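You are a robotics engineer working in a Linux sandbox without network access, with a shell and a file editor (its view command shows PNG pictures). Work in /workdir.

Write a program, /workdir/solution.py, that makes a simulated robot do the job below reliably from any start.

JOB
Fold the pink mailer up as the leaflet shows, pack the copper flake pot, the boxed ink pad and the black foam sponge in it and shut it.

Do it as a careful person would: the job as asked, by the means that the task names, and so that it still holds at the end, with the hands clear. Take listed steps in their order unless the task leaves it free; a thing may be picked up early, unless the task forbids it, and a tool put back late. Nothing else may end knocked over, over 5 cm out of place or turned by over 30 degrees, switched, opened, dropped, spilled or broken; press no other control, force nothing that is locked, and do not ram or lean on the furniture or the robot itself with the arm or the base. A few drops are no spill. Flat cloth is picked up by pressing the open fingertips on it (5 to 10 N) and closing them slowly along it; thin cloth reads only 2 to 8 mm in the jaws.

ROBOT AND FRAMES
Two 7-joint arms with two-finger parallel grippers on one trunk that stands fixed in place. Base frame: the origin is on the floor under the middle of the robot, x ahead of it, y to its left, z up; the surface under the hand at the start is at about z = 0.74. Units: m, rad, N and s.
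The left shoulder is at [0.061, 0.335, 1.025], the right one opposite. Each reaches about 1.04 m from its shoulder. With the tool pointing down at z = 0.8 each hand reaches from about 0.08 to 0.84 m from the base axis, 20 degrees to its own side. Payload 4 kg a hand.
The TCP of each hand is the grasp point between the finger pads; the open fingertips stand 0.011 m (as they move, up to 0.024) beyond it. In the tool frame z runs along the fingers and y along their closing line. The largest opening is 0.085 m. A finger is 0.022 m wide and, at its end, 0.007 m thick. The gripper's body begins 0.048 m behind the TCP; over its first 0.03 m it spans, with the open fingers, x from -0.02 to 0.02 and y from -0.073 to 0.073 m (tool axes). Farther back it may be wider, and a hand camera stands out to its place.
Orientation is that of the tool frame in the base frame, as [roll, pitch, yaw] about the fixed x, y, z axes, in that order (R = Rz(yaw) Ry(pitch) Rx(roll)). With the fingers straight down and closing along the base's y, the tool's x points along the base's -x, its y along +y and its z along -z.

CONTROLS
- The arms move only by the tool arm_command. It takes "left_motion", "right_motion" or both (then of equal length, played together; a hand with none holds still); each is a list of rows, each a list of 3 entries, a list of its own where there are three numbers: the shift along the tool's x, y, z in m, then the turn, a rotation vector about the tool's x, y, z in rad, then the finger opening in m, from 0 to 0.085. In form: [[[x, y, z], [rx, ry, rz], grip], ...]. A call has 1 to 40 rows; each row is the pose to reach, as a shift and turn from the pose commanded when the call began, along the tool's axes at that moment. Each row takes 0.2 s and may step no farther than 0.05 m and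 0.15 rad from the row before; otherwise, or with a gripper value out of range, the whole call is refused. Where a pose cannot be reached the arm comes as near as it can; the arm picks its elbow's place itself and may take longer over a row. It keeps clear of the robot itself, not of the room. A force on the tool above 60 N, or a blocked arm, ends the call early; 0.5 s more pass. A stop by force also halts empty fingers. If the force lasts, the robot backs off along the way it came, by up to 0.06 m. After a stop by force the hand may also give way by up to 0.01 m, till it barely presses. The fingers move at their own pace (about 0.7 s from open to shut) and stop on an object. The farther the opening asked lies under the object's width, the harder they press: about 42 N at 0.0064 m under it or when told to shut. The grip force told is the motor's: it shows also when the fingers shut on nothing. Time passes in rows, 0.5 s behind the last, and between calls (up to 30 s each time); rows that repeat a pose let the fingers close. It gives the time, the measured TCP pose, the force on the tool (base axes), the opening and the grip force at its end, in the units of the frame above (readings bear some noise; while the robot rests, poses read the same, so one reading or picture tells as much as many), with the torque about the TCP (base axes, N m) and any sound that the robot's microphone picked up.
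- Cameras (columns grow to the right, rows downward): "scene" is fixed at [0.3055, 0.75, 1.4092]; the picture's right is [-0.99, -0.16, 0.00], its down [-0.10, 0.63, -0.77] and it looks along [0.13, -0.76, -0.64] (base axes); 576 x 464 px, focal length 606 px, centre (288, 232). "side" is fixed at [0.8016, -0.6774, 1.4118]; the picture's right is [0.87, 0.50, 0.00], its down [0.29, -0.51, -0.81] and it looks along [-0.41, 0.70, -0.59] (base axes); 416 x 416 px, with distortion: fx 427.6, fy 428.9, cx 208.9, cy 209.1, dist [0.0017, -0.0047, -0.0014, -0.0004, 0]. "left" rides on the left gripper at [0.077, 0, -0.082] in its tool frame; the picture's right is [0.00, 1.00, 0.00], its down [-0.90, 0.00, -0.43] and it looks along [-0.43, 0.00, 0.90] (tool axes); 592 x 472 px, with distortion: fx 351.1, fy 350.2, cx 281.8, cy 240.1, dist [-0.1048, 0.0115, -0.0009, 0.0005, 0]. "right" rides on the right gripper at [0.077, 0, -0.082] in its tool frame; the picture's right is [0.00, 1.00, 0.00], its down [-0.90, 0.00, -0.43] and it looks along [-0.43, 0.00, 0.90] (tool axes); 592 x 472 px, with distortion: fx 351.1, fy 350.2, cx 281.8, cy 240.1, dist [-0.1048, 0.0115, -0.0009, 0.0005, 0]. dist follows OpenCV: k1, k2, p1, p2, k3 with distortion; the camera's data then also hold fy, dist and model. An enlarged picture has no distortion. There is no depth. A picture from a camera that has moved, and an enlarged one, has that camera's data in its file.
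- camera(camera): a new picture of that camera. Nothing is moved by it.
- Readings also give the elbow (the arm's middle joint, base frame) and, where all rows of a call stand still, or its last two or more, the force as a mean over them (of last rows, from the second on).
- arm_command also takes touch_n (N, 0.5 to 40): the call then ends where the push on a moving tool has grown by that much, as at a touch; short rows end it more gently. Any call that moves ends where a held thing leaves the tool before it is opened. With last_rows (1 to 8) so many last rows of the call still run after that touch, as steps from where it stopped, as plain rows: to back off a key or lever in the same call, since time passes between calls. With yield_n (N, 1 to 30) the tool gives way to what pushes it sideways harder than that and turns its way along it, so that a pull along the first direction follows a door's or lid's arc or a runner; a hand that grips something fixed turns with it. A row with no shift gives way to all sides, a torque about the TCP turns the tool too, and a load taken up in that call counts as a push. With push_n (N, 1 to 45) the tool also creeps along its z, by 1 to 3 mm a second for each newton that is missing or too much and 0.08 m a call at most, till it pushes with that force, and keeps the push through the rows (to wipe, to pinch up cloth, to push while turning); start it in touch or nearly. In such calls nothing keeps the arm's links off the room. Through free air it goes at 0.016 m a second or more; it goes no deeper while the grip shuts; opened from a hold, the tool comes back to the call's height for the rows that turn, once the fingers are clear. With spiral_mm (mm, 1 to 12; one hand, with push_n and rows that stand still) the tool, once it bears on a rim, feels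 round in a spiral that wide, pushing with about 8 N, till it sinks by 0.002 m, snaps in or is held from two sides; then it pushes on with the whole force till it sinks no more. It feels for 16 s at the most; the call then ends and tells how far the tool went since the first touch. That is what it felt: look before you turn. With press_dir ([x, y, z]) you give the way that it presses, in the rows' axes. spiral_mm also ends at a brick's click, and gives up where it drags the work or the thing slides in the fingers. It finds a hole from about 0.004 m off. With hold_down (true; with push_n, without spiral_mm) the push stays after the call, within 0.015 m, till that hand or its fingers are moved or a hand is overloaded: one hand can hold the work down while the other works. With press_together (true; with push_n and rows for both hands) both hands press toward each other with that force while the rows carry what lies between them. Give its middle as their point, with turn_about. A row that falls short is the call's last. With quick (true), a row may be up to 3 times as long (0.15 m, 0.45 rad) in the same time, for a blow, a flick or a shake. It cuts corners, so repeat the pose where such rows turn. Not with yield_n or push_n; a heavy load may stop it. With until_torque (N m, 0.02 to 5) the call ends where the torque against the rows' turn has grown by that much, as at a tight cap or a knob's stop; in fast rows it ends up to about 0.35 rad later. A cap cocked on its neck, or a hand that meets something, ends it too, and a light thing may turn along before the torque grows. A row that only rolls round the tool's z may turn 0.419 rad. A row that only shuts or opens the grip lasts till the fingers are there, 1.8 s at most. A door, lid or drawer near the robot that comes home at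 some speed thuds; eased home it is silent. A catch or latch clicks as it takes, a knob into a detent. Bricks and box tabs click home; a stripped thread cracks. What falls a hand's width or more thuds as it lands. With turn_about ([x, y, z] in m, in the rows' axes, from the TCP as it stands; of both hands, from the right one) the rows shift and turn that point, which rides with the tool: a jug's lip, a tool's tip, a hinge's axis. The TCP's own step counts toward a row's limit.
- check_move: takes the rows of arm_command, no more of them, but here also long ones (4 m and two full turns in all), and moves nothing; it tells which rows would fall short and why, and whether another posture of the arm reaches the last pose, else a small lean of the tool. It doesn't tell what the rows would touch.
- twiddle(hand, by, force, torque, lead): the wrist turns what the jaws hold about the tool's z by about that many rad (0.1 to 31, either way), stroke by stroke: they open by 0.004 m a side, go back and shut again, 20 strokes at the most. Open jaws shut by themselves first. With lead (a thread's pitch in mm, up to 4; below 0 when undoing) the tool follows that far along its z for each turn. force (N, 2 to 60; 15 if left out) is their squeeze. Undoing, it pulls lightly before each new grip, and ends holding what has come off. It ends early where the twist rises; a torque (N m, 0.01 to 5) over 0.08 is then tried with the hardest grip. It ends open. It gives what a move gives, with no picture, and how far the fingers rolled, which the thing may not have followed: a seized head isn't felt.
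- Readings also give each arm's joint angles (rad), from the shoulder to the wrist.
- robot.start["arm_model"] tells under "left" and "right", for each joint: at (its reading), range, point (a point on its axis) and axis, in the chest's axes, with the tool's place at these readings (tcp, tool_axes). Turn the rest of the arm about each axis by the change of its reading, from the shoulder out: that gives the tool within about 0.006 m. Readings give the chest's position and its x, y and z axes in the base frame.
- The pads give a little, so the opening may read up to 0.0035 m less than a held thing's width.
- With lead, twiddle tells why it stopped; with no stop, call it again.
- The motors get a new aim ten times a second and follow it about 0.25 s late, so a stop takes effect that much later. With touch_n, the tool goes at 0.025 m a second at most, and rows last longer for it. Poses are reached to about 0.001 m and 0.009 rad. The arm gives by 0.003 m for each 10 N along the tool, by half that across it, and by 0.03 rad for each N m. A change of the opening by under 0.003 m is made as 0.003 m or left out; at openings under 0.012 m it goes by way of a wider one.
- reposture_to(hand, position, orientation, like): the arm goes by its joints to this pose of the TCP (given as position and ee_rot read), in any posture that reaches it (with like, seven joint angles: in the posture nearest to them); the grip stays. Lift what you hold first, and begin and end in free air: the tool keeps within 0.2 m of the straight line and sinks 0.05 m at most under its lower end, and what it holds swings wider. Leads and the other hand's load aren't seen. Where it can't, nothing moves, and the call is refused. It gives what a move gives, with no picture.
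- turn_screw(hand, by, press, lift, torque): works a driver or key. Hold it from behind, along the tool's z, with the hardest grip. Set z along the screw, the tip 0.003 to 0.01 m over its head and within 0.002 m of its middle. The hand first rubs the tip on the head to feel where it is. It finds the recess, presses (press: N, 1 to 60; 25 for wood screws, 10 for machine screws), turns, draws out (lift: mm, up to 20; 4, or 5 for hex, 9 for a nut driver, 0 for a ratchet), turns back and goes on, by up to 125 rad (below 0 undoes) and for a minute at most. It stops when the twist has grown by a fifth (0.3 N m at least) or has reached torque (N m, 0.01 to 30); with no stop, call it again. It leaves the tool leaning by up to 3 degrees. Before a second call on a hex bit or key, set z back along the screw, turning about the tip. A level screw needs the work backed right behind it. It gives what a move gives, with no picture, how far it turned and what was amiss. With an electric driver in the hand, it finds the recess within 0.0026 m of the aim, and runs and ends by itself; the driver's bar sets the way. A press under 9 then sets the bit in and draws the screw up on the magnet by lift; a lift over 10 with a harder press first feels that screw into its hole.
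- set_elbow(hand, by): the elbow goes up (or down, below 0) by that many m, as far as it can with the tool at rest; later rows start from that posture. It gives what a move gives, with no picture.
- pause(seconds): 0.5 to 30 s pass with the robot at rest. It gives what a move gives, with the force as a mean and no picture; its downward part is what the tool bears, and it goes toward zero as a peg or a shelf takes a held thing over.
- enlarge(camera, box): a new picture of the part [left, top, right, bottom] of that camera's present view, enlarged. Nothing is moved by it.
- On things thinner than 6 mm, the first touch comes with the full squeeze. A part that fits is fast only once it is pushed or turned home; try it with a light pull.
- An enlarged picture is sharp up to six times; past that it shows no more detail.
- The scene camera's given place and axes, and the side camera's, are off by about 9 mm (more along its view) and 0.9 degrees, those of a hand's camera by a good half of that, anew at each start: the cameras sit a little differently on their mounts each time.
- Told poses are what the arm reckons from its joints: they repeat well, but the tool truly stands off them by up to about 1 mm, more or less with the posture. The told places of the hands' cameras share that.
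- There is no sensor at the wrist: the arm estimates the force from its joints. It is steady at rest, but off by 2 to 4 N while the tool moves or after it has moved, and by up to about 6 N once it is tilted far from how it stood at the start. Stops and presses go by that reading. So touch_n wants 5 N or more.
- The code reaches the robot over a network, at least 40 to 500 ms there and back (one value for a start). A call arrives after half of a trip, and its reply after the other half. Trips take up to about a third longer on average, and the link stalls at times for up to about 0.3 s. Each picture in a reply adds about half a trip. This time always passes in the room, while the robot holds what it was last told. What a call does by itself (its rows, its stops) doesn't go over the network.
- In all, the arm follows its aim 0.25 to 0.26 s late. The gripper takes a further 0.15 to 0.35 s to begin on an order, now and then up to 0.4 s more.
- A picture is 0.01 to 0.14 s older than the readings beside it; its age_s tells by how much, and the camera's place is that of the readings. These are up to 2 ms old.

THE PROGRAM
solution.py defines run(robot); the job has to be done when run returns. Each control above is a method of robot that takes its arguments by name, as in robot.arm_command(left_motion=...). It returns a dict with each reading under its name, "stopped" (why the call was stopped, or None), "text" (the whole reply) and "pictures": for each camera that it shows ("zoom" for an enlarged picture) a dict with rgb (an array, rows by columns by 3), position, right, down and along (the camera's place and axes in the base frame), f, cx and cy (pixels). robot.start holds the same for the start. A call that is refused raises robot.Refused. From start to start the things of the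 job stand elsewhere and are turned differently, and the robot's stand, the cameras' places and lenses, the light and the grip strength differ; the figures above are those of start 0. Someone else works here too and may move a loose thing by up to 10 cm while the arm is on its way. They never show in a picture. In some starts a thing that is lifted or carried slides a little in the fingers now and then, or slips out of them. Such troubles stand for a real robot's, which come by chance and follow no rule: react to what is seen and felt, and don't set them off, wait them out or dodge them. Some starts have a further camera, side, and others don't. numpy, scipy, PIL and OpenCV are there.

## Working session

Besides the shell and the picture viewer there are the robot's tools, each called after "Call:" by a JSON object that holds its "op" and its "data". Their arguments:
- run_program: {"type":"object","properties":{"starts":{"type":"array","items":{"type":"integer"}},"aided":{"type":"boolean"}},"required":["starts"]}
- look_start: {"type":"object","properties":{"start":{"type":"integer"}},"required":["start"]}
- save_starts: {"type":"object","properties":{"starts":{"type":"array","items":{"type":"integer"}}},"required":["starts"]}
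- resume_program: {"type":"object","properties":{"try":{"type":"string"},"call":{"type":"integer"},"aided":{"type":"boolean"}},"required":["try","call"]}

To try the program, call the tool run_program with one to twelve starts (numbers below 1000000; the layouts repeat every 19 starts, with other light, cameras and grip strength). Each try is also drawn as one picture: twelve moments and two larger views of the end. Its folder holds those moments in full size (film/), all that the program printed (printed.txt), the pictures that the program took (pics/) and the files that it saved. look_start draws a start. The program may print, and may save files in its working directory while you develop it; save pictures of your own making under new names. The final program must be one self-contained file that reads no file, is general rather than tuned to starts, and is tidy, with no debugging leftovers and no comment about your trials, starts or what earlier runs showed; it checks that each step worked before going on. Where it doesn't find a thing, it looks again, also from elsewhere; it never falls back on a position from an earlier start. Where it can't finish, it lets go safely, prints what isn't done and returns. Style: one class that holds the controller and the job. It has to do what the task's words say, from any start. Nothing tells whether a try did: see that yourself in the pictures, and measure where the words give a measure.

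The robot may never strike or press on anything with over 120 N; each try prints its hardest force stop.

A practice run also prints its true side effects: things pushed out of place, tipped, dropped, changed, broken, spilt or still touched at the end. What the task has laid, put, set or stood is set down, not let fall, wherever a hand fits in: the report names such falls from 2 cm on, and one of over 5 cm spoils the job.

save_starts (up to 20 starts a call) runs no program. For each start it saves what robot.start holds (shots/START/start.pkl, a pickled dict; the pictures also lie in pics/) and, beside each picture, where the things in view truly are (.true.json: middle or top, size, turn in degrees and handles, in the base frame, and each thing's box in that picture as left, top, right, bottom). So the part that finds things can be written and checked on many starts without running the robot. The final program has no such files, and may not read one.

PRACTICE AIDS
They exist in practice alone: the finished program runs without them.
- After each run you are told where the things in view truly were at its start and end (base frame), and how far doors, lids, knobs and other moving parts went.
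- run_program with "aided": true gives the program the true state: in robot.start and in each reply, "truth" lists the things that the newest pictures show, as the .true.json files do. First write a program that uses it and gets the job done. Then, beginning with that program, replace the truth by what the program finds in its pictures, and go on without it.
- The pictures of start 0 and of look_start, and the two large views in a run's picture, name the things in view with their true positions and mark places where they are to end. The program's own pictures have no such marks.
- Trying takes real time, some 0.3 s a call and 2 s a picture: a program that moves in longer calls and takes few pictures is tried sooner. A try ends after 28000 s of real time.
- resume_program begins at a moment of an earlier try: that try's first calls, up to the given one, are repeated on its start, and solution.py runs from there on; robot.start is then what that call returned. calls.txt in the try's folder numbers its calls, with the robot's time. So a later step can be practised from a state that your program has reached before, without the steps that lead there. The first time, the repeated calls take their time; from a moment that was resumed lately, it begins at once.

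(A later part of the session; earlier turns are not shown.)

```bash
cd /workdir && sed -n 420,830p solution.py
```

```text
        self.go(s, *[(*self.aim[s][:2], grip)] * 4)

    def let_go(self, s, grip=0.04, distance=0.06):
        self.grip(s, grip)
        self.go(s, self.drawn_back(self.aim[s], distance))

    def parked(self, s):
        return A([0.42, s * 0.36, 1.02]), tool(s, 90), self.aim[s][2]

    def way_out(self, s):
        """Stops that take a hand straight up, then out to its own side."""
        return [self.raised(self.aim[s], max(0.0, 1.0 - self.aim[s][0][2])), self.parked(s)]

    def park(self, *sides):
        self.move({s: self.way_out(s) for s in sides})

    def settle_arms(self):
        """Give both arms the posture from which the wrists have most room."""
        for s in HAND:
            place, turn, _ = self.parked(s)
            self.reply = self.robot.reposture_to(
                hand=HAND[s], position=place.tolist(), orientation=Rotation.from_matrix(turn).as_euler("xyz").tolist(),
                like=[0.0, 0.25, 0.0, 1.6, 0.0, 1.3, 1.5])
            self.aim[s] = self.parked(s)

    def back_off(self):
        """Set down what is carried, let go of the card and clear both hands."""
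        if self.picked:
            (s, pose), self.picked = self.picked, None
            with suppress(*self.troubles):
                lifted = self.raised(self.aim[s], max(0.0, 0.87 - self.aim[s][0][2]))
                self.go(s, lifted, self.raised(pose, 0.1), step=0.02)
                self.set_down(s, pose, 0.03)
        for s in HAND:
            with suppress(*self.troubles):
                if self.aim[s][0][2] < 0.98:
                    self.let_go(s, float(np.clip(self.opening(s) + 0.012, 0.025, OPEN)), 0.08)
        for s in HAND:
            with suppress(*self.troubles):
                self.park(s)
        self.settle_arms()

    def bear_down(self, s, newtons):
        """Lower a hand that is in touch until it presses with about that force."""
        for _ in range(4):
            missing = newtons - np.linalg.norm(self.force(s))
            if missing < 3:
                break
            self.go(s, self.raised(self.aim[s], -min(missing / 2800, 0.012)), step=0.006)

    def ease_off(self, s):
        """Take the load off a pressing hand, then lift it and set it upright."""
        pose = (*self.measured(s), self.aim[s][2])
        self.go(s, self.raised(pose, 0.005), self.raised(pose, 0.02), step=0.01)
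        self.go(s, self.raised(pose, 0.04), self.upright_over(s, pose, 0.14))

    # ---- poses, given in the mailer's frame

    @property
    def axes(self):
        return rot("z", self.heading)

    def at(self, tip, turn, grip, offset=(0, 0, 0)):
        """The pose that puts the middle of the fingertips (plus offset, in tool axes) at tip."""
        turn = self.axes @ turn
        return self.origin + self.axes @ A(tip, float) - turn @ (A(offset) + [0, 0, finger_length(grip)]), turn, grip

    def against(self, point, way, turn, grip):
        """The pose in which the fingertips, pushing along way, just reach point."""
        way = A(way, float)
        return self.at(A(point) - way * finger_reach(turn, grip, way), turn, grip)

    def behind(self, panel, uv, folds, turn):
        """The shut fingertips on the outer face of a panel, at its flat coordinates uv."""
        frame, shift = panel_frame(panel, folds)
        return self.against(frame @ [*uv, 0] + shift, frame[:, 2], turn, 0.0)

    def astride(self, s, panel, uv, folds, slant, grip, gap=0.0):
        """The fingertips either side of a wall at uv, come from its free edge and slant degrees from side s."""
        axis = PANELS[panel][2]
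        frame, shift = panel_frame(panel, folds)
        z = -np.cos(np.radians(slant)) * np.cross([0, 0, 1.0], axis) - np.sin(np.radians(slant)) * A([0, s, 0])
        y = A([0, 0, -s * axis[1]])
        tip = frame @ (A([*uv, CARD / 2]) - gap * z) + shift
        return *self.at(tip, frame @ np.c_[np.cross(y, z), y, z], 0.0)[:2], grip

    def rolled(self, pose, s, degrees, v=0.145):
        """A pose tipped toward side s, round a line on the table that far from the mailer's middle."""
        turn = self.axes @ rot("x", -s * degrees) @ self.axes.T
        pivot = self.origin + self.axes @ [0, s * v, 0]
        return pivot + turn @ (pose[0] - pivot), turn @ pose[1], pose[2]

    @staticmethod
    def raised(pose, height):
        return pose[0] + [0, 0, height], pose[1], pose[2]

    def upright_over(self, s, pose, height):
        return pose[0] + [0, 0, height], rot("z", self.swing_and_spin(s, pose[1])[1]) @ DOWN, pose[2]

    @staticmethod
    def drawn_back(pose, distance):
        return pose[0] - distance * pose[1][:, 2], pose[1], pose[2]

    # ---- looking

    @staticmethod
    def viewpoint(target, turn, distance):
        """The pose from which the hand's camera sees target that far off, clear of the fingers."""
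        return A(target) - turn @ (A([0.077, 0, -0.082]) + distance * A([-0.22, 0, 0.975])), turn, 0.0

    def photograph(self, poses, via=False):
        """Views from these poses of the hands, which may go by way of their parking places."""
        self.move({s: self.way_out(s) * via + [pose, pose] for s, pose in poses.items()})
        views = [dict(read_picture(self.robot.camera(camera=HAND[s])["pictures"][HAND[s]]), side=s) for s in poses]
        return [remounted(view, self.mounts[view["side"]]) for view in views]

    def overlook(self, x, y=0.22, distance=0.5):
        lean = np.interp(x, [0.37, 0.65], [8, -16])
        return self.photograph({s: self.viewpoint([x, s * y, TABLE], tool(s, 0, back=lean), distance) for s in HAND})

    def measure_blank(self, rows):
        """Find the flat blank, and learn from its outline how the hands' cameras sit on their mounts."""
        self.settle_arms()
        views = [view for x in rows for view in self.overlook(x)]
        x, y, heading = search_mailer(views, BENCH[:2], {}, range(-180, 180, 5))
        middle = A([x, y, TABLE]) + rot("z", heading) @ [0.05, 0, 0]
        self.park(LEFT, RIGHT)
        for s in HAND:
            for yaw in (0, 90, 180):
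                views += self.photograph({s: self.viewpoint(middle, tool(s, yaw, out=15, back=-8), 0.36)})
            self.park(s)

        def scene(values):
            corners = mailer_corners(*values[:3], {})
            return [(remounted(view, values[3:9] if view["side"] == LEFT else values[9:]), corners) for view in views]

        spreads = A([0.02, 0.02, 5] + ([0.005] * 3 + [0.01] * 3) * 2)
        values, met = fit_outline(scene, [x, y, heading] + [0] * 12, spreads, (24, 14, 8, 5, 4))
        if met < 0.8:
            raise RuntimeError("its outline does not fit")
        self.origin, self.heading = A([*values[:2], TABLE]), (values[2] + 180) % 360 - 180
        self.mounts = {LEFT: values[3:9], RIGHT: values[9:]}
        self.overview = [view for view, _ in scene(values)[:4]]

    def survey(self):
        for rows in ((0.37, 0.57), (0.43, 0.63), (0.32, 0.5)):
            try:
                return self.measure_blank(rows)
            except self.troubles as trouble:
                print(f"While looking for the flat blank: {trouble}")
        raise RuntimeError("the flat blank was not found")

    def fit_mailer(self, views, place, folds):
        """The share of the outline met, and the place and folds that meet it best, starting from those given."""
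        def scene(values):
            corners = mailer_corners(*values[:3], dict(zip(folds, values[3:])))
            return [(view, corners) for view in views]

        spreads = A([0.015, 0.015, 5] + [2 if abs(angle) < 4 else 6 for angle in folds.values()])
        values, met = fit_outline(scene, [*place, *folds.values()], spreads, (24, 14, 8, 5, 4))
        return met, values

    def locate(self, expected=(), sides=tuple(HAND)):
        """Measure the mailer's place and folds; expected names those that should have changed."""
        wanted = {**self.folds, **dict(expected)}
        guesses = [{name: fold + share * (wanted[name] - fold) for name, fold in self.folds.items()}
                   for share in ((1, 0, 0.5) if expected else (1,))]
        for lean, distance in ((38, 0.42), (24, 0.5), (50, 0.45)):
            corners = mailer_corners(*self.origin[:2], self.heading, guesses[0])
            middle = (corners.min(0) + corners.max(0)) / 2
            middle[2], back = TABLE + 0.03, np.interp(middle[0], [0.53, 0.7], [0, -20])
            poses = {s: self.viewpoint(middle, tool(s, 90, lean, back), distance) for s in sides}
            views = self.photograph(poses, via=True)
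            fits = []
            for folds in guesses:
                if not fits or fits[0][0] < 0.95:
                    fits.append(self.fit_mailer(views, (*self.origin[:2], self.heading), folds))
            if max(fit[0] for fit in fits) < 0.75:
                headings = self.heading + np.arange(-60, 61, 6)
                fits += [self.fit_mailer(views, search_mailer(views, self.origin[:2], folds, headings), folds)
                         for folds in guesses[:2]]
            met, values = max(fits, key=lambda fit: fit[0] + 0.04 * (fit is fits[0]))
            folds = dict(zip(self.folds, values[3:]))
            others = better_folds(views, values[:3], folds) if len(views) > 1 else folds
            if others != folds:
                met, values = max((met, values), self.fit_mailer(views, values[:3], others), key=lambda fit: fit[0])
            if met > 0.65:
                self.origin, self.heading = A([*values[:2], TABLE]), (values[2] + 180) % 360 - 180
                self.folds = dict(zip(self.folds, values[3:]))
                self.park(*sides)
                return
        raise RuntimeError("the mailer was not recognised")

    def is_stray(self, thing):
        """Whether a thing lies outside the mailer, where no other is known to."""
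        known = self.clutter + [good["middle"] for good in self.goods.values()]
        inside = all(np.abs((thing["middle"] - self.origin[:2]) @ self.axes[:2, :2]) < [0.06, 0.095])
        return not inside and all(np.linalg.norm(thing["middle"] - place) > 0.03 for place in known)

    def look_closer(self, place, kind=None):
        """The thing nearest to a place, seen from just above it, or None.

        A thing that has tumbled may look like another kind, so a stray one stands in if a wider look shows no better.
        """
        for look, distance in enumerate((0.24, 0.4, 0.24, 0.24)):
            s = LEFT if place[1] > 0 else RIGHT
            if self.aim[-s][0][2] < 1.0 or s * self.aim[-s][0][1] > -0.3:
                self.park(-s)
            view, = self.photograph({s: self.viewpoint([*place, TABLE + 0.015], tool(s, 90, out=5), distance)})
            strays = list(filter(self.is_stray, find_things(view)))
            things = [thing for thing in strays if kind in (None, thing["kind"])]
            if look and not things:
                things = [dict(thing, kind=kind) for thing in strays]
            thing = min(things, key=lambda thing: np.linalg.norm(thing["middle"] - place), default=None)
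            if thing is None or np.linalg.norm(thing["middle"] - place) > 0.14:
                if distance > 0.3:
                    break
            elif distance < 0.3 and np.linalg.norm(thing["middle"] - place) < 0.025:
                self.goods[thing["kind"]] = thing
                return thing
            else:
                place = thing["middle"]
        return None

    def find_goods(self, kinds, views=()):
        """Search the table, in the views given and then in new ones, until these goods are found."""
        closer = [(x, y, 0.38) for x, y in ((0.3, 0.3), (0.5, 0.3), (0.65, 0.3), (0.4, 0.5), (0.6, 0.5))]
        for row in (None, (0.37,), (0.57,), *closer):
            if row:
                self.park(LEFT, RIGHT)
                views = self.overlook(*row)
            tried, things = [], [thing for view in views for thing in find_things(view)]
            for thing in sorted(things, key=lambda thing: thing["middle"][0]):
                place = thing["middle"]
                near = np.hypot(place[0], abs(place[1]) - 0.2) < 0.75
                if near and self.is_stray(thing) and all(np.linalg.norm(place - other) > 0.035 for other in tried):
                    tried.append(place)
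                    self.look_closer(place, kinds[0] if len(kinds) == 1 else None)
                if set(kinds) <= set(self.goods):
                    return
        raise RuntimeError("not found: " + ", ".join(set(kinds) - set(self.goods)))

    # ---- goods

    @staticmethod
    def over_thing(place, height, closing, lean, width, grip):
        """The pose that grips a thing of that width along the direction closing, the hand leaning toward its camera."""
        turn = rot("z", closing - 90) @ rot("y", -lean) @ DOWN
        return A([*place, TABLE + height + 0.007]) - turn @ [0, 0, finger_length(width)], turn, grip

    def plan_grip(self, kind, lean):
        """The hand, closing direction and pose that grip one of the goods with most room for the fingers."""
        thing = self.goods[kind]
        place, width = thing["middle"], GOODS[kind][2]
        s = LEFT if place[1] > 0 else RIGHT
        easiest = 120 if lean and place[0] < 0.42 else 60  # the spin that keeps the wrist off the shoulder
        corners = mailer_corners(*self.origin[:2], self.heading, self.folds)
        others = [good["middle"] for name, good in self.goods.items() if name != kind]
        others += list(corners[corners[:, 2] > TABLE + 0.02, :2])

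        def merit(closing):
            reach = 0.04 * rot("z", closing)[:2, 0]
            room = min([0.05] + [np.linalg.norm(place + way * reach - other) for way in (1, -1) for other in others])
            return room - 1e-5 * abs(s * (closing - 90) - easiest)

        on_its_side = thing["length"] > 1.2 * thing["width"]
        turns = [0, 180] if kind == SPONGE else [90, 270] if on_its_side else [0, 90, 180, 270]
        spins = (s * (thing["angle"] + A(turns)) + 20) % 360 - 20
        for closing in sorted((90 + s * spin for spin in spins if spin < 295), key=merit, reverse=True):
            pose = self.over_thing(place, 0, closing, lean, width, width + 0.028)
            if self.reaches({s: [self.raised(pose, 0.11), pose]}):
                return s, closing, pose
        raise RuntimeError("the " + kind + " is out of reach")

    def pick_up(self, kind, lean):
        """Find one of the goods afresh, see that it lies under the open jaws, and grip it.

        Gives the hand and its closing direction.
        """
        for _ in range(3):
            if kind not in self.goods or not self.look_closer(self.goods.pop(kind)["middle"], kind):
                self.find_goods([kind])
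            s, closing, pose = self.plan_grip(kind, lean)
            view, = self.photograph({s: self.raised(pose, 0.11)})
            if any(np.linalg.norm(thing["middle"] - self.goods[kind]["middle"]) < 0.014 for thing in find_things(view)):
                break
        self.go(s, self.raised(pose, 0.035))
        if not self.go(s, pose, step=0.01, touch_n=14):
            raise RuntimeError("a finger landed on something beside the " + kind)
        self.grip(s, GOODS[kind][2] - (0.012 if kind == SPONGE else 0.009))
        if kind != SPONGE and self.opening(s) < self.aim[s][2] + 0.002:
            raise RuntimeError("the fingers missed the " + kind)
        self.picked = s, self.aim[s]
        return s, closing

    def set_down(self, s, pose, leeway):
        """Lower what the hand holds until it stands, at most leeway short of the pose."""
        self.go(s, self.raised(pose, leeway + 0.008), step=0.02, carrying=True)
        self.go(s, self.raised(pose, -0.0005), step=0.01, carrying=True, touch_n=10)
        if self.aim[s][0][2] > pose[0][2] + leeway:
            raise RuntimeError("something is in the way below")
        self.picked = None

    def in_the_way(self, place):
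        """Whether the blank, as it is turned round, or a folding hand would sweep a place."""
        centres = (self.origin[:2], BENCH[:2], (min(self.origin[0], 0.45), 0))
        return any(np.linalg.norm(place - centre) < room for centre, room in zip(centres, (0.34, 0.42, 0.38)))

    def put_aside(self, kind):
        start = self.goods[kind]["middle"]
        spots = [A([x, np.sign(start[1]) * y]) for x in np.arange(0.36, 0.66, 0.02) for y in np.arange(0.4, 0.54, 0.02)]
        others = [good["middle"] for name, good in self.goods.items() if name != kind]
        spots = [spot for spot in spots if not self.in_the_way(0.97 * spot) and free_table(self.overview, spot)
                 and all(np.linalg.norm(spot - other) > 0.11 for other in others)]
        if not spots:
            raise RuntimeError("no room to put the " + kind + " aside")
        spot = min(spots, key=lambda spot: np.linalg.norm(spot - start))
        s, closing = self.pick_up(kind, 0)
        width = GOODS[kind][2]
        pose = self.over_thing(spot, 0, closing, 0, width, self.aim[s][2])
        self.go(s, self.raised(self.aim[s], 0.04), self.raised(pose, 0.04), step=0.02, carrying=True)
        self.set_down(s, pose, 0.015)
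        self.let_go(s, width + 0.02, 0.09)
        del self.goods[kind]
        self.look_closer(spot, kind)

    def clear_table(self):
        if not self.goods:
            self.find_goods(GOODS, self.overview)
            things = [thing for view in self.overview for thing in find_things(view)]
            self.clutter = [thing["middle"] for thing in things if self.is_stray(thing)]
        elif len(self.goods) < len(GOODS):
            self.find_goods([kind for kind in GOODS if kind not in self.goods])
        for kind in sorted(GOODS, key=lambda kind: -abs(self.goods[kind]["middle"][1])):
            if self.in_the_way(self.goods[kind]["middle"]):
                self.put_aside(kind)

    def table_is_clear(self):
        return all(kind in self.goods and not self.in_the_way(self.goods[kind]["middle"]) for kind in GOODS)

    def is_packed(self, kind):
        """Look into the mailer: the floor shows whether one more thing lies on it."""
        middle = self.origin + self.axes @ [-0.01, 0, 0]
        view, = self.photograph({LEFT: self.viewpoint(middle, tool(LEFT, 90, out=13), 0.37)})
        grid = np.dstack([*(np.indices(FLOOR) - A(FLOOR)[:, None, None] / 2) / 1000, np.full(FLOOR, 0.02)])
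        pixels = project(view, self.origin + grid @ self.axes.T)
        pink = sample(view, "pink", pixels)
        taken = (pink < 0.75 * np.median(pink)) & (sample(view, "clear", pixels) > 0.99)
        floor = cv2.morphologyEx(taken.astype(np.float32), cv2.MORPH_OPEN, np.ones((7, 7)))
        self.park(LEFT)
        if floor.sum() > self.floor.sum() + 380:
            self.packed.add(kind)
        self.floor = floor
        self.goods = {name: good for name, good in self.goods.items() if name not in self.packed}
        return kind in self.packed

    def slot(self, kind):
        """The thing's own place in the mailer or, if that is taken, the freest one that the hand fits into."""
        own, length, width, lean = GOODS[kind]
        crowd = cv2.blur(self.floor, (int(1000 * width) + 16, int(1000 * length) + 8))
        u, v = (np.indices(FLOOR) - A(FLOOR)[:, None, None] / 2) / 1000
        rearmost = 0.049 - length / 2 if lean else -0.01
        fits = (u > length / 2 - 0.046) & (u < rearmost) & (np.abs(v) < 0.046 - width / 2)
        best = np.argmin(np.where(fits, np.maximum(crowd - 0.03, 0) + np.hypot(u - own[0], v - own[1]), np.inf))
        return A([u.flat[best], v.flat[best], 0.0]), crowd.flat[best] > 0.03

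    def pack(self, kind):
        *_, width, lean = GOODS[kind]
        spot, crowded = self.slot(kind)
        s, _ = self.pick_up(kind, lean)
        place = (self.origin + self.axes @ spot)[:2]
        pose = self.over_thing(place, CARD, self.heading + 90, lean, width, self.aim[s][2])
        above = self.raised(pose, 0.085)
        beside = above[0] + self.axes @ [-0.02, s * 0.16, 0], *above[1:]
        self.go(s, self.raised(self.aim[s], 0.04), self.raised(beside, -0.045), beside, above, step=0.03, carrying=True)
        self.set_down(s, pose, 0.035 if crowded else 0.015)
        if crowded and self.opening(s) > self.aim[s][2] + 0.002:
            self.packed.add(kind)
        self.grip(s, (width if kind == SPONGE else self.opening(s)) + 0.007)
        self.go(s, (*above[:2], self.aim[s][2]), (*beside[:2], self.aim[s][2]), step=0.02)

    # ---- folds

    def on_base(self, s, v, lean):
        """Both fingertips on the base, the hand leaning away from the front wall."""
        spin = (180 + s * self.heading + 42) % 360 - 42
        turn = rot("z", s * (np.clip(spin, -20, 295) - spin)) @ tool(s, 180, back=lean)
        return self.against([0.03, v, CARD], [0, 0, -1], turn, OPEN)

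    def hold_base(self, s, pose):
        self.go(s, self.upright_over(s, pose, 0.14), self.raised(pose, 0.04), self.raised(pose, 0.005))
        self.go(s, self.raised(pose, -0.008), step=0.006)
        self.bear_down(s, 42)

    def front_finger(self, s, lean, tilt=0.0):
        """The shut fingers' back toward the front wall, in the spin that suits this wrist."""
        return rot("y", lean) @ tool(s, 90 if 0 <= (90 + s * self.heading) % 360 < 200 else 270, out=tilt)

    def at_front_edge(self, s, v, angle, radius, height=-0.0015):
        a = np.radians(angle)
        return self.at([-0.0632 - radius * np.cos(a), v, height + radius * np.sin(a)], self.front_finger(s, 3), 0.0)

    def lift_front_edge(self, s, v):
        """Push on the front wall's cut edge and lift it by friction, so that a finger can get under."""
        tip = partial(self.at_front_edge, s, v)
        self.go(s, tip(0, 0.07, 0.12), tip(0, 0.07, 0.006))
        self.go(s, tip(0, 0.07), tip(0, 0.048), step=0.004)
        self.go(s, *[tip(a, 0.048) for a in range(5, 56, 10)], step=0.004)
        self.go(s, tip(55, 0.07), tip(40, 0.1), step=0.02)

    def front_sweep(self, s, v, tilt, to):
```

```bash
cd /workdir && sed -n 830,1200p solution.py
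```

```text
    def front_sweep(self, s, v, tilt, to):
        """The way in behind the front wall, and the arc that pushes it round."""
        turn, start = self.front_finger(s, -25, tilt), self.folds["front"]
        arc = [self.behind("front", (-0.107, v), {"front": a}, turn) for a in np.linspace(max(20, start - 25), to, 10)]
        if start < 45:
            way_in = [self.against([u, v, z], [0, 0, -1], turn, 0.0)
                      for u, z in ((-0.135, 0.04), (-0.133, 0.0005), (-0.112, 0.0005))]
        else:
            way_in = [(arc[0][0] + self.axes @ [-0.02, 0, z], *arc[0][1:]) for z in (0.05, 0.01)]
        return [self.upright_over(s, way_in[0], 0.08), *way_in], arc

    def plan_front(self, lean, to):
        """Which hand pushes the front wall, where along it and how tilted, and the other hand's pose on the base."""
        first = RIGHT if (self.origin + self.axes @ [0.3, 0, 0])[1] > 0 else LEFT
        for less, tilt, side, s in product((0, 7), (0, 20, -20, 35, -35), (1, -1), (first, -first)):
            v, hold = side * s * 0.035, self.on_base(-s, side * s * 0.015, lean - less)
            way_in, arc = self.front_sweep(s, v, tilt, to)
            lift = [self.at_front_edge(s, v, 0, 0.07, height) for height in (0.12, 0) if self.folds["front"] < 6]
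            holder = [self.upright_over(-s, hold, 0.14), self.raised(hold, 0.04), hold]
            if self.reaches({-s: holder, s: lift + way_in + arc[::3]}):
                return s, v, tilt, hold
        raise RuntimeError("the front wall is out of reach")

    def push_front(self, lean, to):
        s, v, tilt, hold = self.plan_front(lean, to)
        self.hold_base(-s, hold)
        if self.folds["front"] < 6:
            self.lift_front_edge(s, v)
            self.locate({"front": 12}, [s])
            if self.folds["front"] < 4.5:
                raise RuntimeError("the front wall's edge did not lift")
        way_in, arc = self.front_sweep(s, v, tilt, to)
        self.go(s, *way_in[:2])
        self.go(s, *way_in[2:], *arc, step=0.015)
        self.go(s, *arc[-2:0:-1], self.raised(arc[1], 0.06), step=0.02)
        self.ease_off(-s)

    def front_grip(self, s, v, slant, fold, grip=0.0, gap=0.0):
        return self.astride(s, "front", (-0.085, s * v), {"front": fold}, slant, grip, gap)

    def pinch_front(self, s, v, slant, fold):
        """Take the front wall by its faces, as a handle; that stands it up and draws the base along."""
        pose = partial(self.front_grip, s, v, slant, fold)
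        drawn = 0.045 * (np.cos(np.radians(self.folds["front"])) - np.cos(np.radians(fold)))
        self.origin = self.origin - drawn * self.axes[:, 0]
        self.go(s, self.raised(pose(0.05, 0.05), 0.04), pose(0.05, 0.05), pose(0.05))
        self.pinch(s)
        return pose

    def pinch(self, s):
        self.grip(s, 0.0)
        if not 0.001 < self.opening(s) < 0.007:
            raise RuntimeError("the fingers did not close on the card")

    def slide_to(self, s, pose, origin):
        """Slide the mailer, held in pose(), to origin and turn it square to the robot."""
        start, heading, stops = self.origin, self.heading, []
        for k in np.linspace(0, 1, 2 + int(abs(heading) / 5))[1:]:
            self.origin, self.heading = start + min(2 * k, 1) * (origin - start), heading * (1 - k)
            stops.append(pose())
        self.go(s, *stops, step=0.015, pace=0.08)

    def plan_handle(self):
        """A hand, a place on the front wall and a slant in which it can take the wall and turn the mailer square."""
        first = LEFT if self.heading > 0 else RIGHT
        for slant, s in product((0, 20, -20), (first, -first)):
            v = 0.03 if slant >= 0 else -0.03
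            pose = self.front_grip(s, v, slant, 88)
            if s * self.heading > -100 and self.reaches({s: [self.raised(pose, 0.1), pose]}):
                return s, v, slant
        raise RuntimeError("the front wall is out of reach")

    def square_up(self, x):
        s, v, slant = self.plan_handle()
        self.slide_to(s, self.pinch_front(s, v, slant, 88), A([x, 0, TABLE]))
        self.let_go(s)

    def recentre(self):
        """Bring the open mailer back to the bench if it has been pushed askew."""
        if self.folds["lid"] < 20 and (abs(self.heading) > 9 or np.linalg.norm(self.origin - BENCH) > 0.04):
            self.square_up(BENCH[0])
            self.locate()

    def is_square(self):
        return abs(self.heading) < 8 and abs(self.origin[1]) < 0.03 and self.origin[0] < 0.5

    def crease_back(self, s=RIGHT):
        """One hand tips the blank by its front wall, so that the other can take the back wall and fold it."""
        def pose(fold, grip=0.0, gap=0.0, roll=0.0):
            return self.rolled(self.astride(s, "back", (0.1, s * 0.082), {"back": fold}, 62, grip, gap), -s, roll)

        level = self.pinch_front(-s, 0.04, 0, 88)()
        ready = pose(0, 0.05, 0.08, 17)
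        self.move({-s: [self.rolled(level, -s, 17)], s: [self.raised(ready, 0.1)]})
        self.go(s, ready, pose(0, 0.05, 0, 17))
        self.pinch(s)
        for fold, roll in ((15, 17), (30, 11), (45, 5), (60, 0)):
            self.move({s: [pose(fold, roll=roll)], -s: [self.rolled(level, -s, roll)]}, pace=0.07)
        self.let_go(-s)
        self.park(-s)
        self.go(s, pose(75), pose(90))
        self.slide_to(s, lambda: pose(90), BENCH)
        self.go(s, *map(pose, np.linspace(90, 138, 6)), step=0.02)
        self.go(s, *map(pose, np.linspace(130, 75, 6)))
        self.let_go(s, distance=0.08)
        self.park(s)
        self.settle_arms()

    def push_ear(self, s, wall, upright):
        """Push an ear right round against its wall, so that it stays square when it springs back."""
        ear = (wall + " ear", s)

        def pose(fold):
            if wall == "front":
                u, out, back = -0.09, np.interp(fold, [-60, 20], [0, 48]), np.interp(fold, [-60, 20, 175], [0, 15, 20])
            else:
                u, out, back = 0.086, np.interp(fold, [0, 175], [60, 56]), np.interp(fold, [0, 175], [0, -12])
            return self.behind(ear, (u, s * 0.127), {wall: upright, ear: fold}, tool(s, 20, out, back))

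        first = min(self.folds[ear] - 30, 30)
        ready = self.drawn_back(pose(first), 0.06)
        self.go(s, self.raised(ready, 0.03), ready, pose(first))
        self.go(s, *map(pose, np.linspace(first, 178, 15)), step=0.02)
        self.go(s, pose(150), pose(120), pose(90), self.drawn_back(pose(80), 0.07), step=0.02)

    def fold_front_ear(self, s):
        self.slide_to(-s, self.pinch_front(-s, 0.06, 10, 85), BENCH)
        self.push_ear(s, "front", 85)
        self.let_go(-s)

    def lid_pose(self, s, fold, grip=0.0, gap=0.0):
        """The hand astride the lid's side; the lid's own crease gives a little as the back wall is raised by it."""
        folds = {"back": fold, "lid": np.interp(fold, [55, 87], [0, 3.5])}
        return self.astride(s, "lid", (0.196, s * 0.05), folds, 60, grip, gap)

    def hold_lid(self, s, to):
        self.recentre()
        start = self.folds["back"] + 0.5 * self.folds["lid"]
        ready = self.lid_pose(s, start, 0.06, 0.11)
        self.go(s, self.raised(ready, 0.05), ready, self.lid_pose(s, start, 0.06))
        self.pinch(s)
        self.go(s, *[self.lid_pose(s, fold) for fold in np.linspace(start, to, 4)], step=0.02)
        self.slide_to(s, lambda: self.lid_pose(s, to), BENCH)

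    def fold_back_ear(self, s):
        self.hold_lid(-s, 75)
        self.push_ear(s, "back", 75)
        self.let_go(-s, distance=0.11)

    def side_finger(self, s, point, lean, grip=0.0):
        """The pose with the inner fingertip at point and the hand leaning outward."""
        return self.at(point, tool(s, 0 if grip else 10, out=lean), grip, (0, -s * (grip / 2 + 0.003), 0))

    @staticmethod
    def side_spot(s, outer, curl):
        """Where a fingertip bears on the inner wall as the side is rolled."""
        frame, shift = panel_frame(("inner", s), {("outer", s): outer, ("top", s): curl / 2, ("inner", s): curl / 2})
        return frame @ [-0.012, s * 0.2, -0.003] + shift

    def side_astride(self, s, curl):
        point, lean = self.side_spot(s, 90, curl), np.interp(curl, [50, 90, 135, 180], [58, 36, 14, 0])
        return self.side_finger(s, point, lean, (0.098 - s * point[1]) / np.cos(np.radians(lean)) - 0.006)

    def sweep_side(self, s):
        """Tip the blank to let a finger under its flat side, then sweep that over until the jaws are astride it."""
        level = self.aim[-s]
        ready, under = (self.side_finger(s, [-0.012, s * v, 0.012], 52) for v in (0.245, 0.2))
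        arc = [self.side_finger(s, self.side_spot(s, a, a / 2), 52) for a in (22, 36, 50)]
        arc += [self.side_finger(s, self.side_spot(s, 50 + 38 * k, 25 + 25 * k), 52 + 6 * k, 0.012 + 0.045 * k)
                for k in np.linspace(0, 1, 10)]
        self.move({-s: [self.rolled(level, -s, 7)], s: [self.raised(ready, 0.08), ready]})
        self.go(s, under, step=0.02)
        self.move({-s: [level], s: arc[:1]}, step=0.015)
        self.go(s, *arc[1:], step=0.02)

    def catch_side(self, s, curl):
        """Get the jaws astride a side that is already curled, and stand it up."""
        pose, slack = self.side_astride(s, curl), np.clip(90 - self.folds["outer", s], 0, 42)
        arc = [self.rolled((*pose[:2], pose[2] + 0.012 * k), s, slack * k, 0.0935) for k in np.linspace(1, 0, 5)]
        ready = self.drawn_back(arc[0], 0.06)
        self.go(s, self.raised(ready, 0.06), ready)
        self.go(s, *arc, step=0.02)

    def roll_side(self, s):
        curl = min(self.folds["top", s] + self.folds["inner", s] - 15, 145)
        if curl < 45:
            self.sweep_side(s)
        else:
            self.catch_side(s, curl)
        self.go(-s, self.lid_pose(-s, 87), step=0.01)
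        self.go(s, *[self.side_astride(s, curl) for curl in np.linspace(max(curl, 55), 150, 20)])

    def clamp_pose(self, s, height, grip):
        """The jaws deep astride a rolled side wall, pitched so that the palm lies over its top."""
        return *self.at([0.026, s * 0.0902, height], tool(s, 0, back=-35), 0.0)[:2], grip

    def press_tabs(self, s):
        """Squeeze the wall flush, then ease the jaws and let the palm press its tabs down into their slots."""
        self.grip(s, 0.003)
        self.grip(s, 0.0075)
        self.go(s, self.clamp_pose(s, 0.005, 0.0075), step=0.003)
        for newtons in (37, 44, 50, 55, 55, 55):
            latched = self.clicks
            self.bear_down(s, newtons)
            self.go(s, *[self.aim[s]] * 8)
            if latched:
                break
        self.go(s, self.clamp_pose(s, 0.017, 0.0075), step=0.01)

    def prop_front(self, s):
        """Leave the lid to push the front wall upright, or its ear would hold up the clamped side wall's top."""
        def pose(u):
            return self.against([u, -s * 0.03, 0.052], [1, 0, 0], tool(s, 0, out=52, back=-10), 0.0)

        held, ready = self.aim[s], self.drawn_back(pose(-0.08), 0.08)
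        self.let_go(s, distance=0.11)
        clear = self.aim[s]
        self.go(s, self.raised(ready, 0.08), ready, pose(-0.08))
        self.go(s, pose(-0.03), step=0.005, touch_n=20)
        self.go(s, pose(-0.08), self.drawn_back(pose(-0.08), 0.15), clear, (*held[:2], clear[2]))
        self.pinch(s)

    def fold_side(self, s):
        self.hold_lid(-s, 72)
        self.clicks = 0
        self.roll_side(s)
        self.go(s, self.clamp_pose(s, 0.019, 0.04), self.clamp_pose(s, 0.021, 0.02), step=0.01)
        self.press_tabs(s)
        for _ in range(3):
            if not self.clicks:
                self.grip(s, 0.003)
                self.prop_front(-s)
                self.press_tabs(s)
        if not self.clicks:
            print(f"The tabs of the {HAND[s]} side wall were not heard to click home.")
        self.let_go(s, 0.035, 0.08)
        self.let_go(-s, distance=0.11)

    def push_tuck(self, s):
        def pose(fold):
            return self.behind("tuck", (0.272, s * 0.03), {"back": 87, "lid": 3.5, "tuck": fold}, tool(s, 90, out=15))

        self.go(s, self.raised(pose(-25), 0.06), pose(-25))
        self.go(s, *map(pose, np.linspace(-25, 118, 10)), step=0.02)
        self.go(s, pose(90), pose(60), self.raised(pose(45), 0.04), step=0.02)

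    def pinch_wing(self, s, folds):
        """One finger leads the wing round while the other backs the lid, until the two are pinched flat."""
        lid, corner = panel_frame("lid", folds)
        turn = lid @ rot("y", 90) @ tool(s, 90, out=75)

        def pose(fold):
            a = np.radians(fold)
            inward, aside = 0.04 * np.sin(a) - 0.004 * np.cos(a), 0.04 * np.cos(a) + 0.003 * np.sin(a)
            grip = max(inward, 0.0) + 0.001
            tip = lid @ [0.183, s * (0.082 + aside), min(inward, 0) + grip / 2 - 0.001] + corner
            return self.at(tip, turn, grip if grip > 0.012 else 0.0)

        ready = self.drawn_back(pose(-30), 0.05)
        self.go(s, self.raised(ready, 0.12), ready, pose(-30))
        self.go(s, *map(pose, np.linspace(-30, 100, 14)), *map(pose, np.linspace(105, 175, 15)), step=0.02)
        self.grip(s, 0.0)
        self.go(s, *map(pose, np.linspace(165, 80, 8)), self.drawn_back(pose(80), 0.04), step=0.02)

    def fold_tuck_and_wing(self):
        self.hold_lid(LEFT, 87)
        self.push_tuck(RIGHT)
        self.park(RIGHT)
        self.pinch_wing(RIGHT, {"back": 87, "lid": 3.5})
        self.let_go(LEFT, distance=0.11)

    def steady_box(self, s):
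        """Two fingertips press on the outer edge of a side wall's top, clear of the lid's way."""
        self.recentre()
        pose = self.at([-0.001, s * 0.099, 0.0655], tool(s, 270, out=15), OPEN)
        self.go(s, self.raised(pose, 0.1), self.raised(pose, 0.008))
        self.go(s, self.raised(pose, -0.006), step=0.005)
        self.bear_down(s, 38)

    def fold_last_wing(self):
        self.steady_box(RIGHT)
        self.pinch_wing(LEFT, {"back": self.folds["back"], "lid": self.folds["lid"]})
        self.ease_off(RIGHT)

    def over_corner(self, s, lid, tuck, on_tuck, on_lid):
        """One fingertip on the tuck flap and the other on the lid, at these distances from their crease."""
        folds = {"back": 89, "lid": lid, "tuck": tuck}
        spots = ((panel_frame("tuck", folds), on_tuck), (panel_frame("lid", folds), -on_lid))
        front, back = (frame @ [0.2295 + distance, s * 0.03, 0] + shift for (frame, shift), distance in spots)
        span = back - front
        grip = np.linalg.norm(span)
        lean = min(np.degrees(np.arctan2(-span[2], span[0])), np.interp(lid, [5, 35], [0, 20]))
        return self.at(front + rot("y", lean) @ [grip / 2, 0, 0], tool(s, 270, back=lean), grip)

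    def shut_lid(self, s=LEFT):
        """The open jaws ride on the corner of lid and tuck flap, and steer the flap in behind the front wall."""
        def press(lid):
            frame, shift = panel_frame("lid", {"back": 89, "lid": lid})
            return self.at(frame @ [0.195, s * 0.03, 0] + shift - [0.032, 0, 0], tool(s, 270), 0.06)

        self.steady_box(-s)
        ajar, slack = self.folds["back"] + self.folds["lid"] - 89, min(self.folds["tuck"], 55)
        stages = [(ajar, slack - 14, 0.02), (ajar + 4, slack + 8, 0.02), (ajar + 8, 70, 0.02),
                  (max(ajar + 8, 18), 75, 0.02), (max(ajar + 5, 30), 88, 0.028), (max(ajar, 38), 108, 0.036),
                  (46, 118, 0.04), (56, 118, 0.04)]
        poses = [self.over_corner(s, lid, tuck, 0.037, on_lid) for lid, tuck, on_lid in stages]
        poses += [self.over_corner(s, *stage, 0.04) for stage in ((63, 118, 0.035), (69, 110, 0.026), (77, 102, 0.015))]
        self.go(s, self.raised(poses[0], 0.06), poses[0])
        self.go(s, *poses[1:], step=0.005, pace=0.05)
        self.go(s, press(80), press(86), press(93), step=0.006)
        self.go(s, self.raised(press(90), 0.05), step=0.01)
        self.ease_off(-s)

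    # ---- the job

    def steps(self):
        """The steps in their order: name, action, the folds it should leave and any further check."""
        yield "clear room round the blank", self.clear_table, {}, self.table_is_clear
        yield "raise the front wall", partial(self.push_front, 16, 125), {"front": 62}
        yield "turn the blank square", lambda: self.square_up(np.clip(self.origin[0], 0.39, 0.45)), {}, self.is_square
        creased = {"front": 82, ("front ear", LEFT): -29, ("front ear", RIGHT): -29}
        yield "crease the front wall", partial(self.push_front, 30, 170), creased
        yield "raise the back wall", self.crease_back, {"back": 60}
        for wall, fold in (("front", self.fold_front_ear), ("back", self.fold_back_ear)):
            for s in HAND:
                yield f"fold the {HAND[s]} {wall} ear", partial(fold, s), {(wall + " ear", s): 90}
        for s in (RIGHT, LEFT):
            rolled = {"front": 89, "back": 88, ("outer", s): 90, ("top", s): 89, ("inner", s): 91}
            yield f"roll the {HAND[s]} side wall", partial(self.fold_side, s), rolled
        for kind in GOODS:
            yield "pack the " + kind, partial(self.pack, kind), {}, partial(self.is_packed, kind)
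        yield "fold the tuck flap and the right wing", self.fold_tuck_and_wing, {"tuck": 52, ("wing", RIGHT): 98}
        yield "fold the left wing", self.fold_last_wing, {("wing", LEFT): 98}
        shut = {"back": 89, "lid": 90, "tuck": 89, ("wing", LEFT): 95, ("wing", RIGHT): 95}
        yield "shut the lid", self.shut_lid, shut, lambda: self.folds["back"] + self.folds["lid"] > 175

    def attempt(self, name, action, folds, check=lambda: True):
        """Do a step, look whether it worked, and do it again if not."""
        for _ in range(4):
            try:
                self.settle_arms()
                action()
                self.locate(folds)
            except self.troubles as trouble:
                print(f"While trying to {name}: {trouble}")
                self.back_off()
                self.locate(folds)
            if all(np.sign(fold) * (fold - self.folds[panel]) < 11 for panel, fold in folds.items()) and check():
                return
        raise RuntimeError("could not " + name)

    def run(self):
        steps = list(self.steps())
        try:
            self.survey()
            while steps:
                self.attempt(*steps[0])
                del steps[0]
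            print("The mailer is folded, packed and shut.")
        except self.troubles as trouble:
            with suppress(*self.troubles):
                self.back_off()
            print(f"Stopped: {trouble}. Not done: " + "; ".join(step[0] for step in steps))


def run(robot):
    Job(robot).run()
```

```bash
cd /workdir && python3 - <<'E'
import cv2,glob,numpy as np
P=sorted(glob.glob('runs/077_start227/pics/*_left.png')+glob.glob('runs/077_start227/pics/*_right.png'))[2:12]
I=[cv2.resize(cv2.imread(p),(395,315)) for p in P]
cv2.imwrite('tmp/s227.png',np.vstack([np.hstack(I[:5]),np.hstack(I[5:])]))
E
```

```text
(no output)
```

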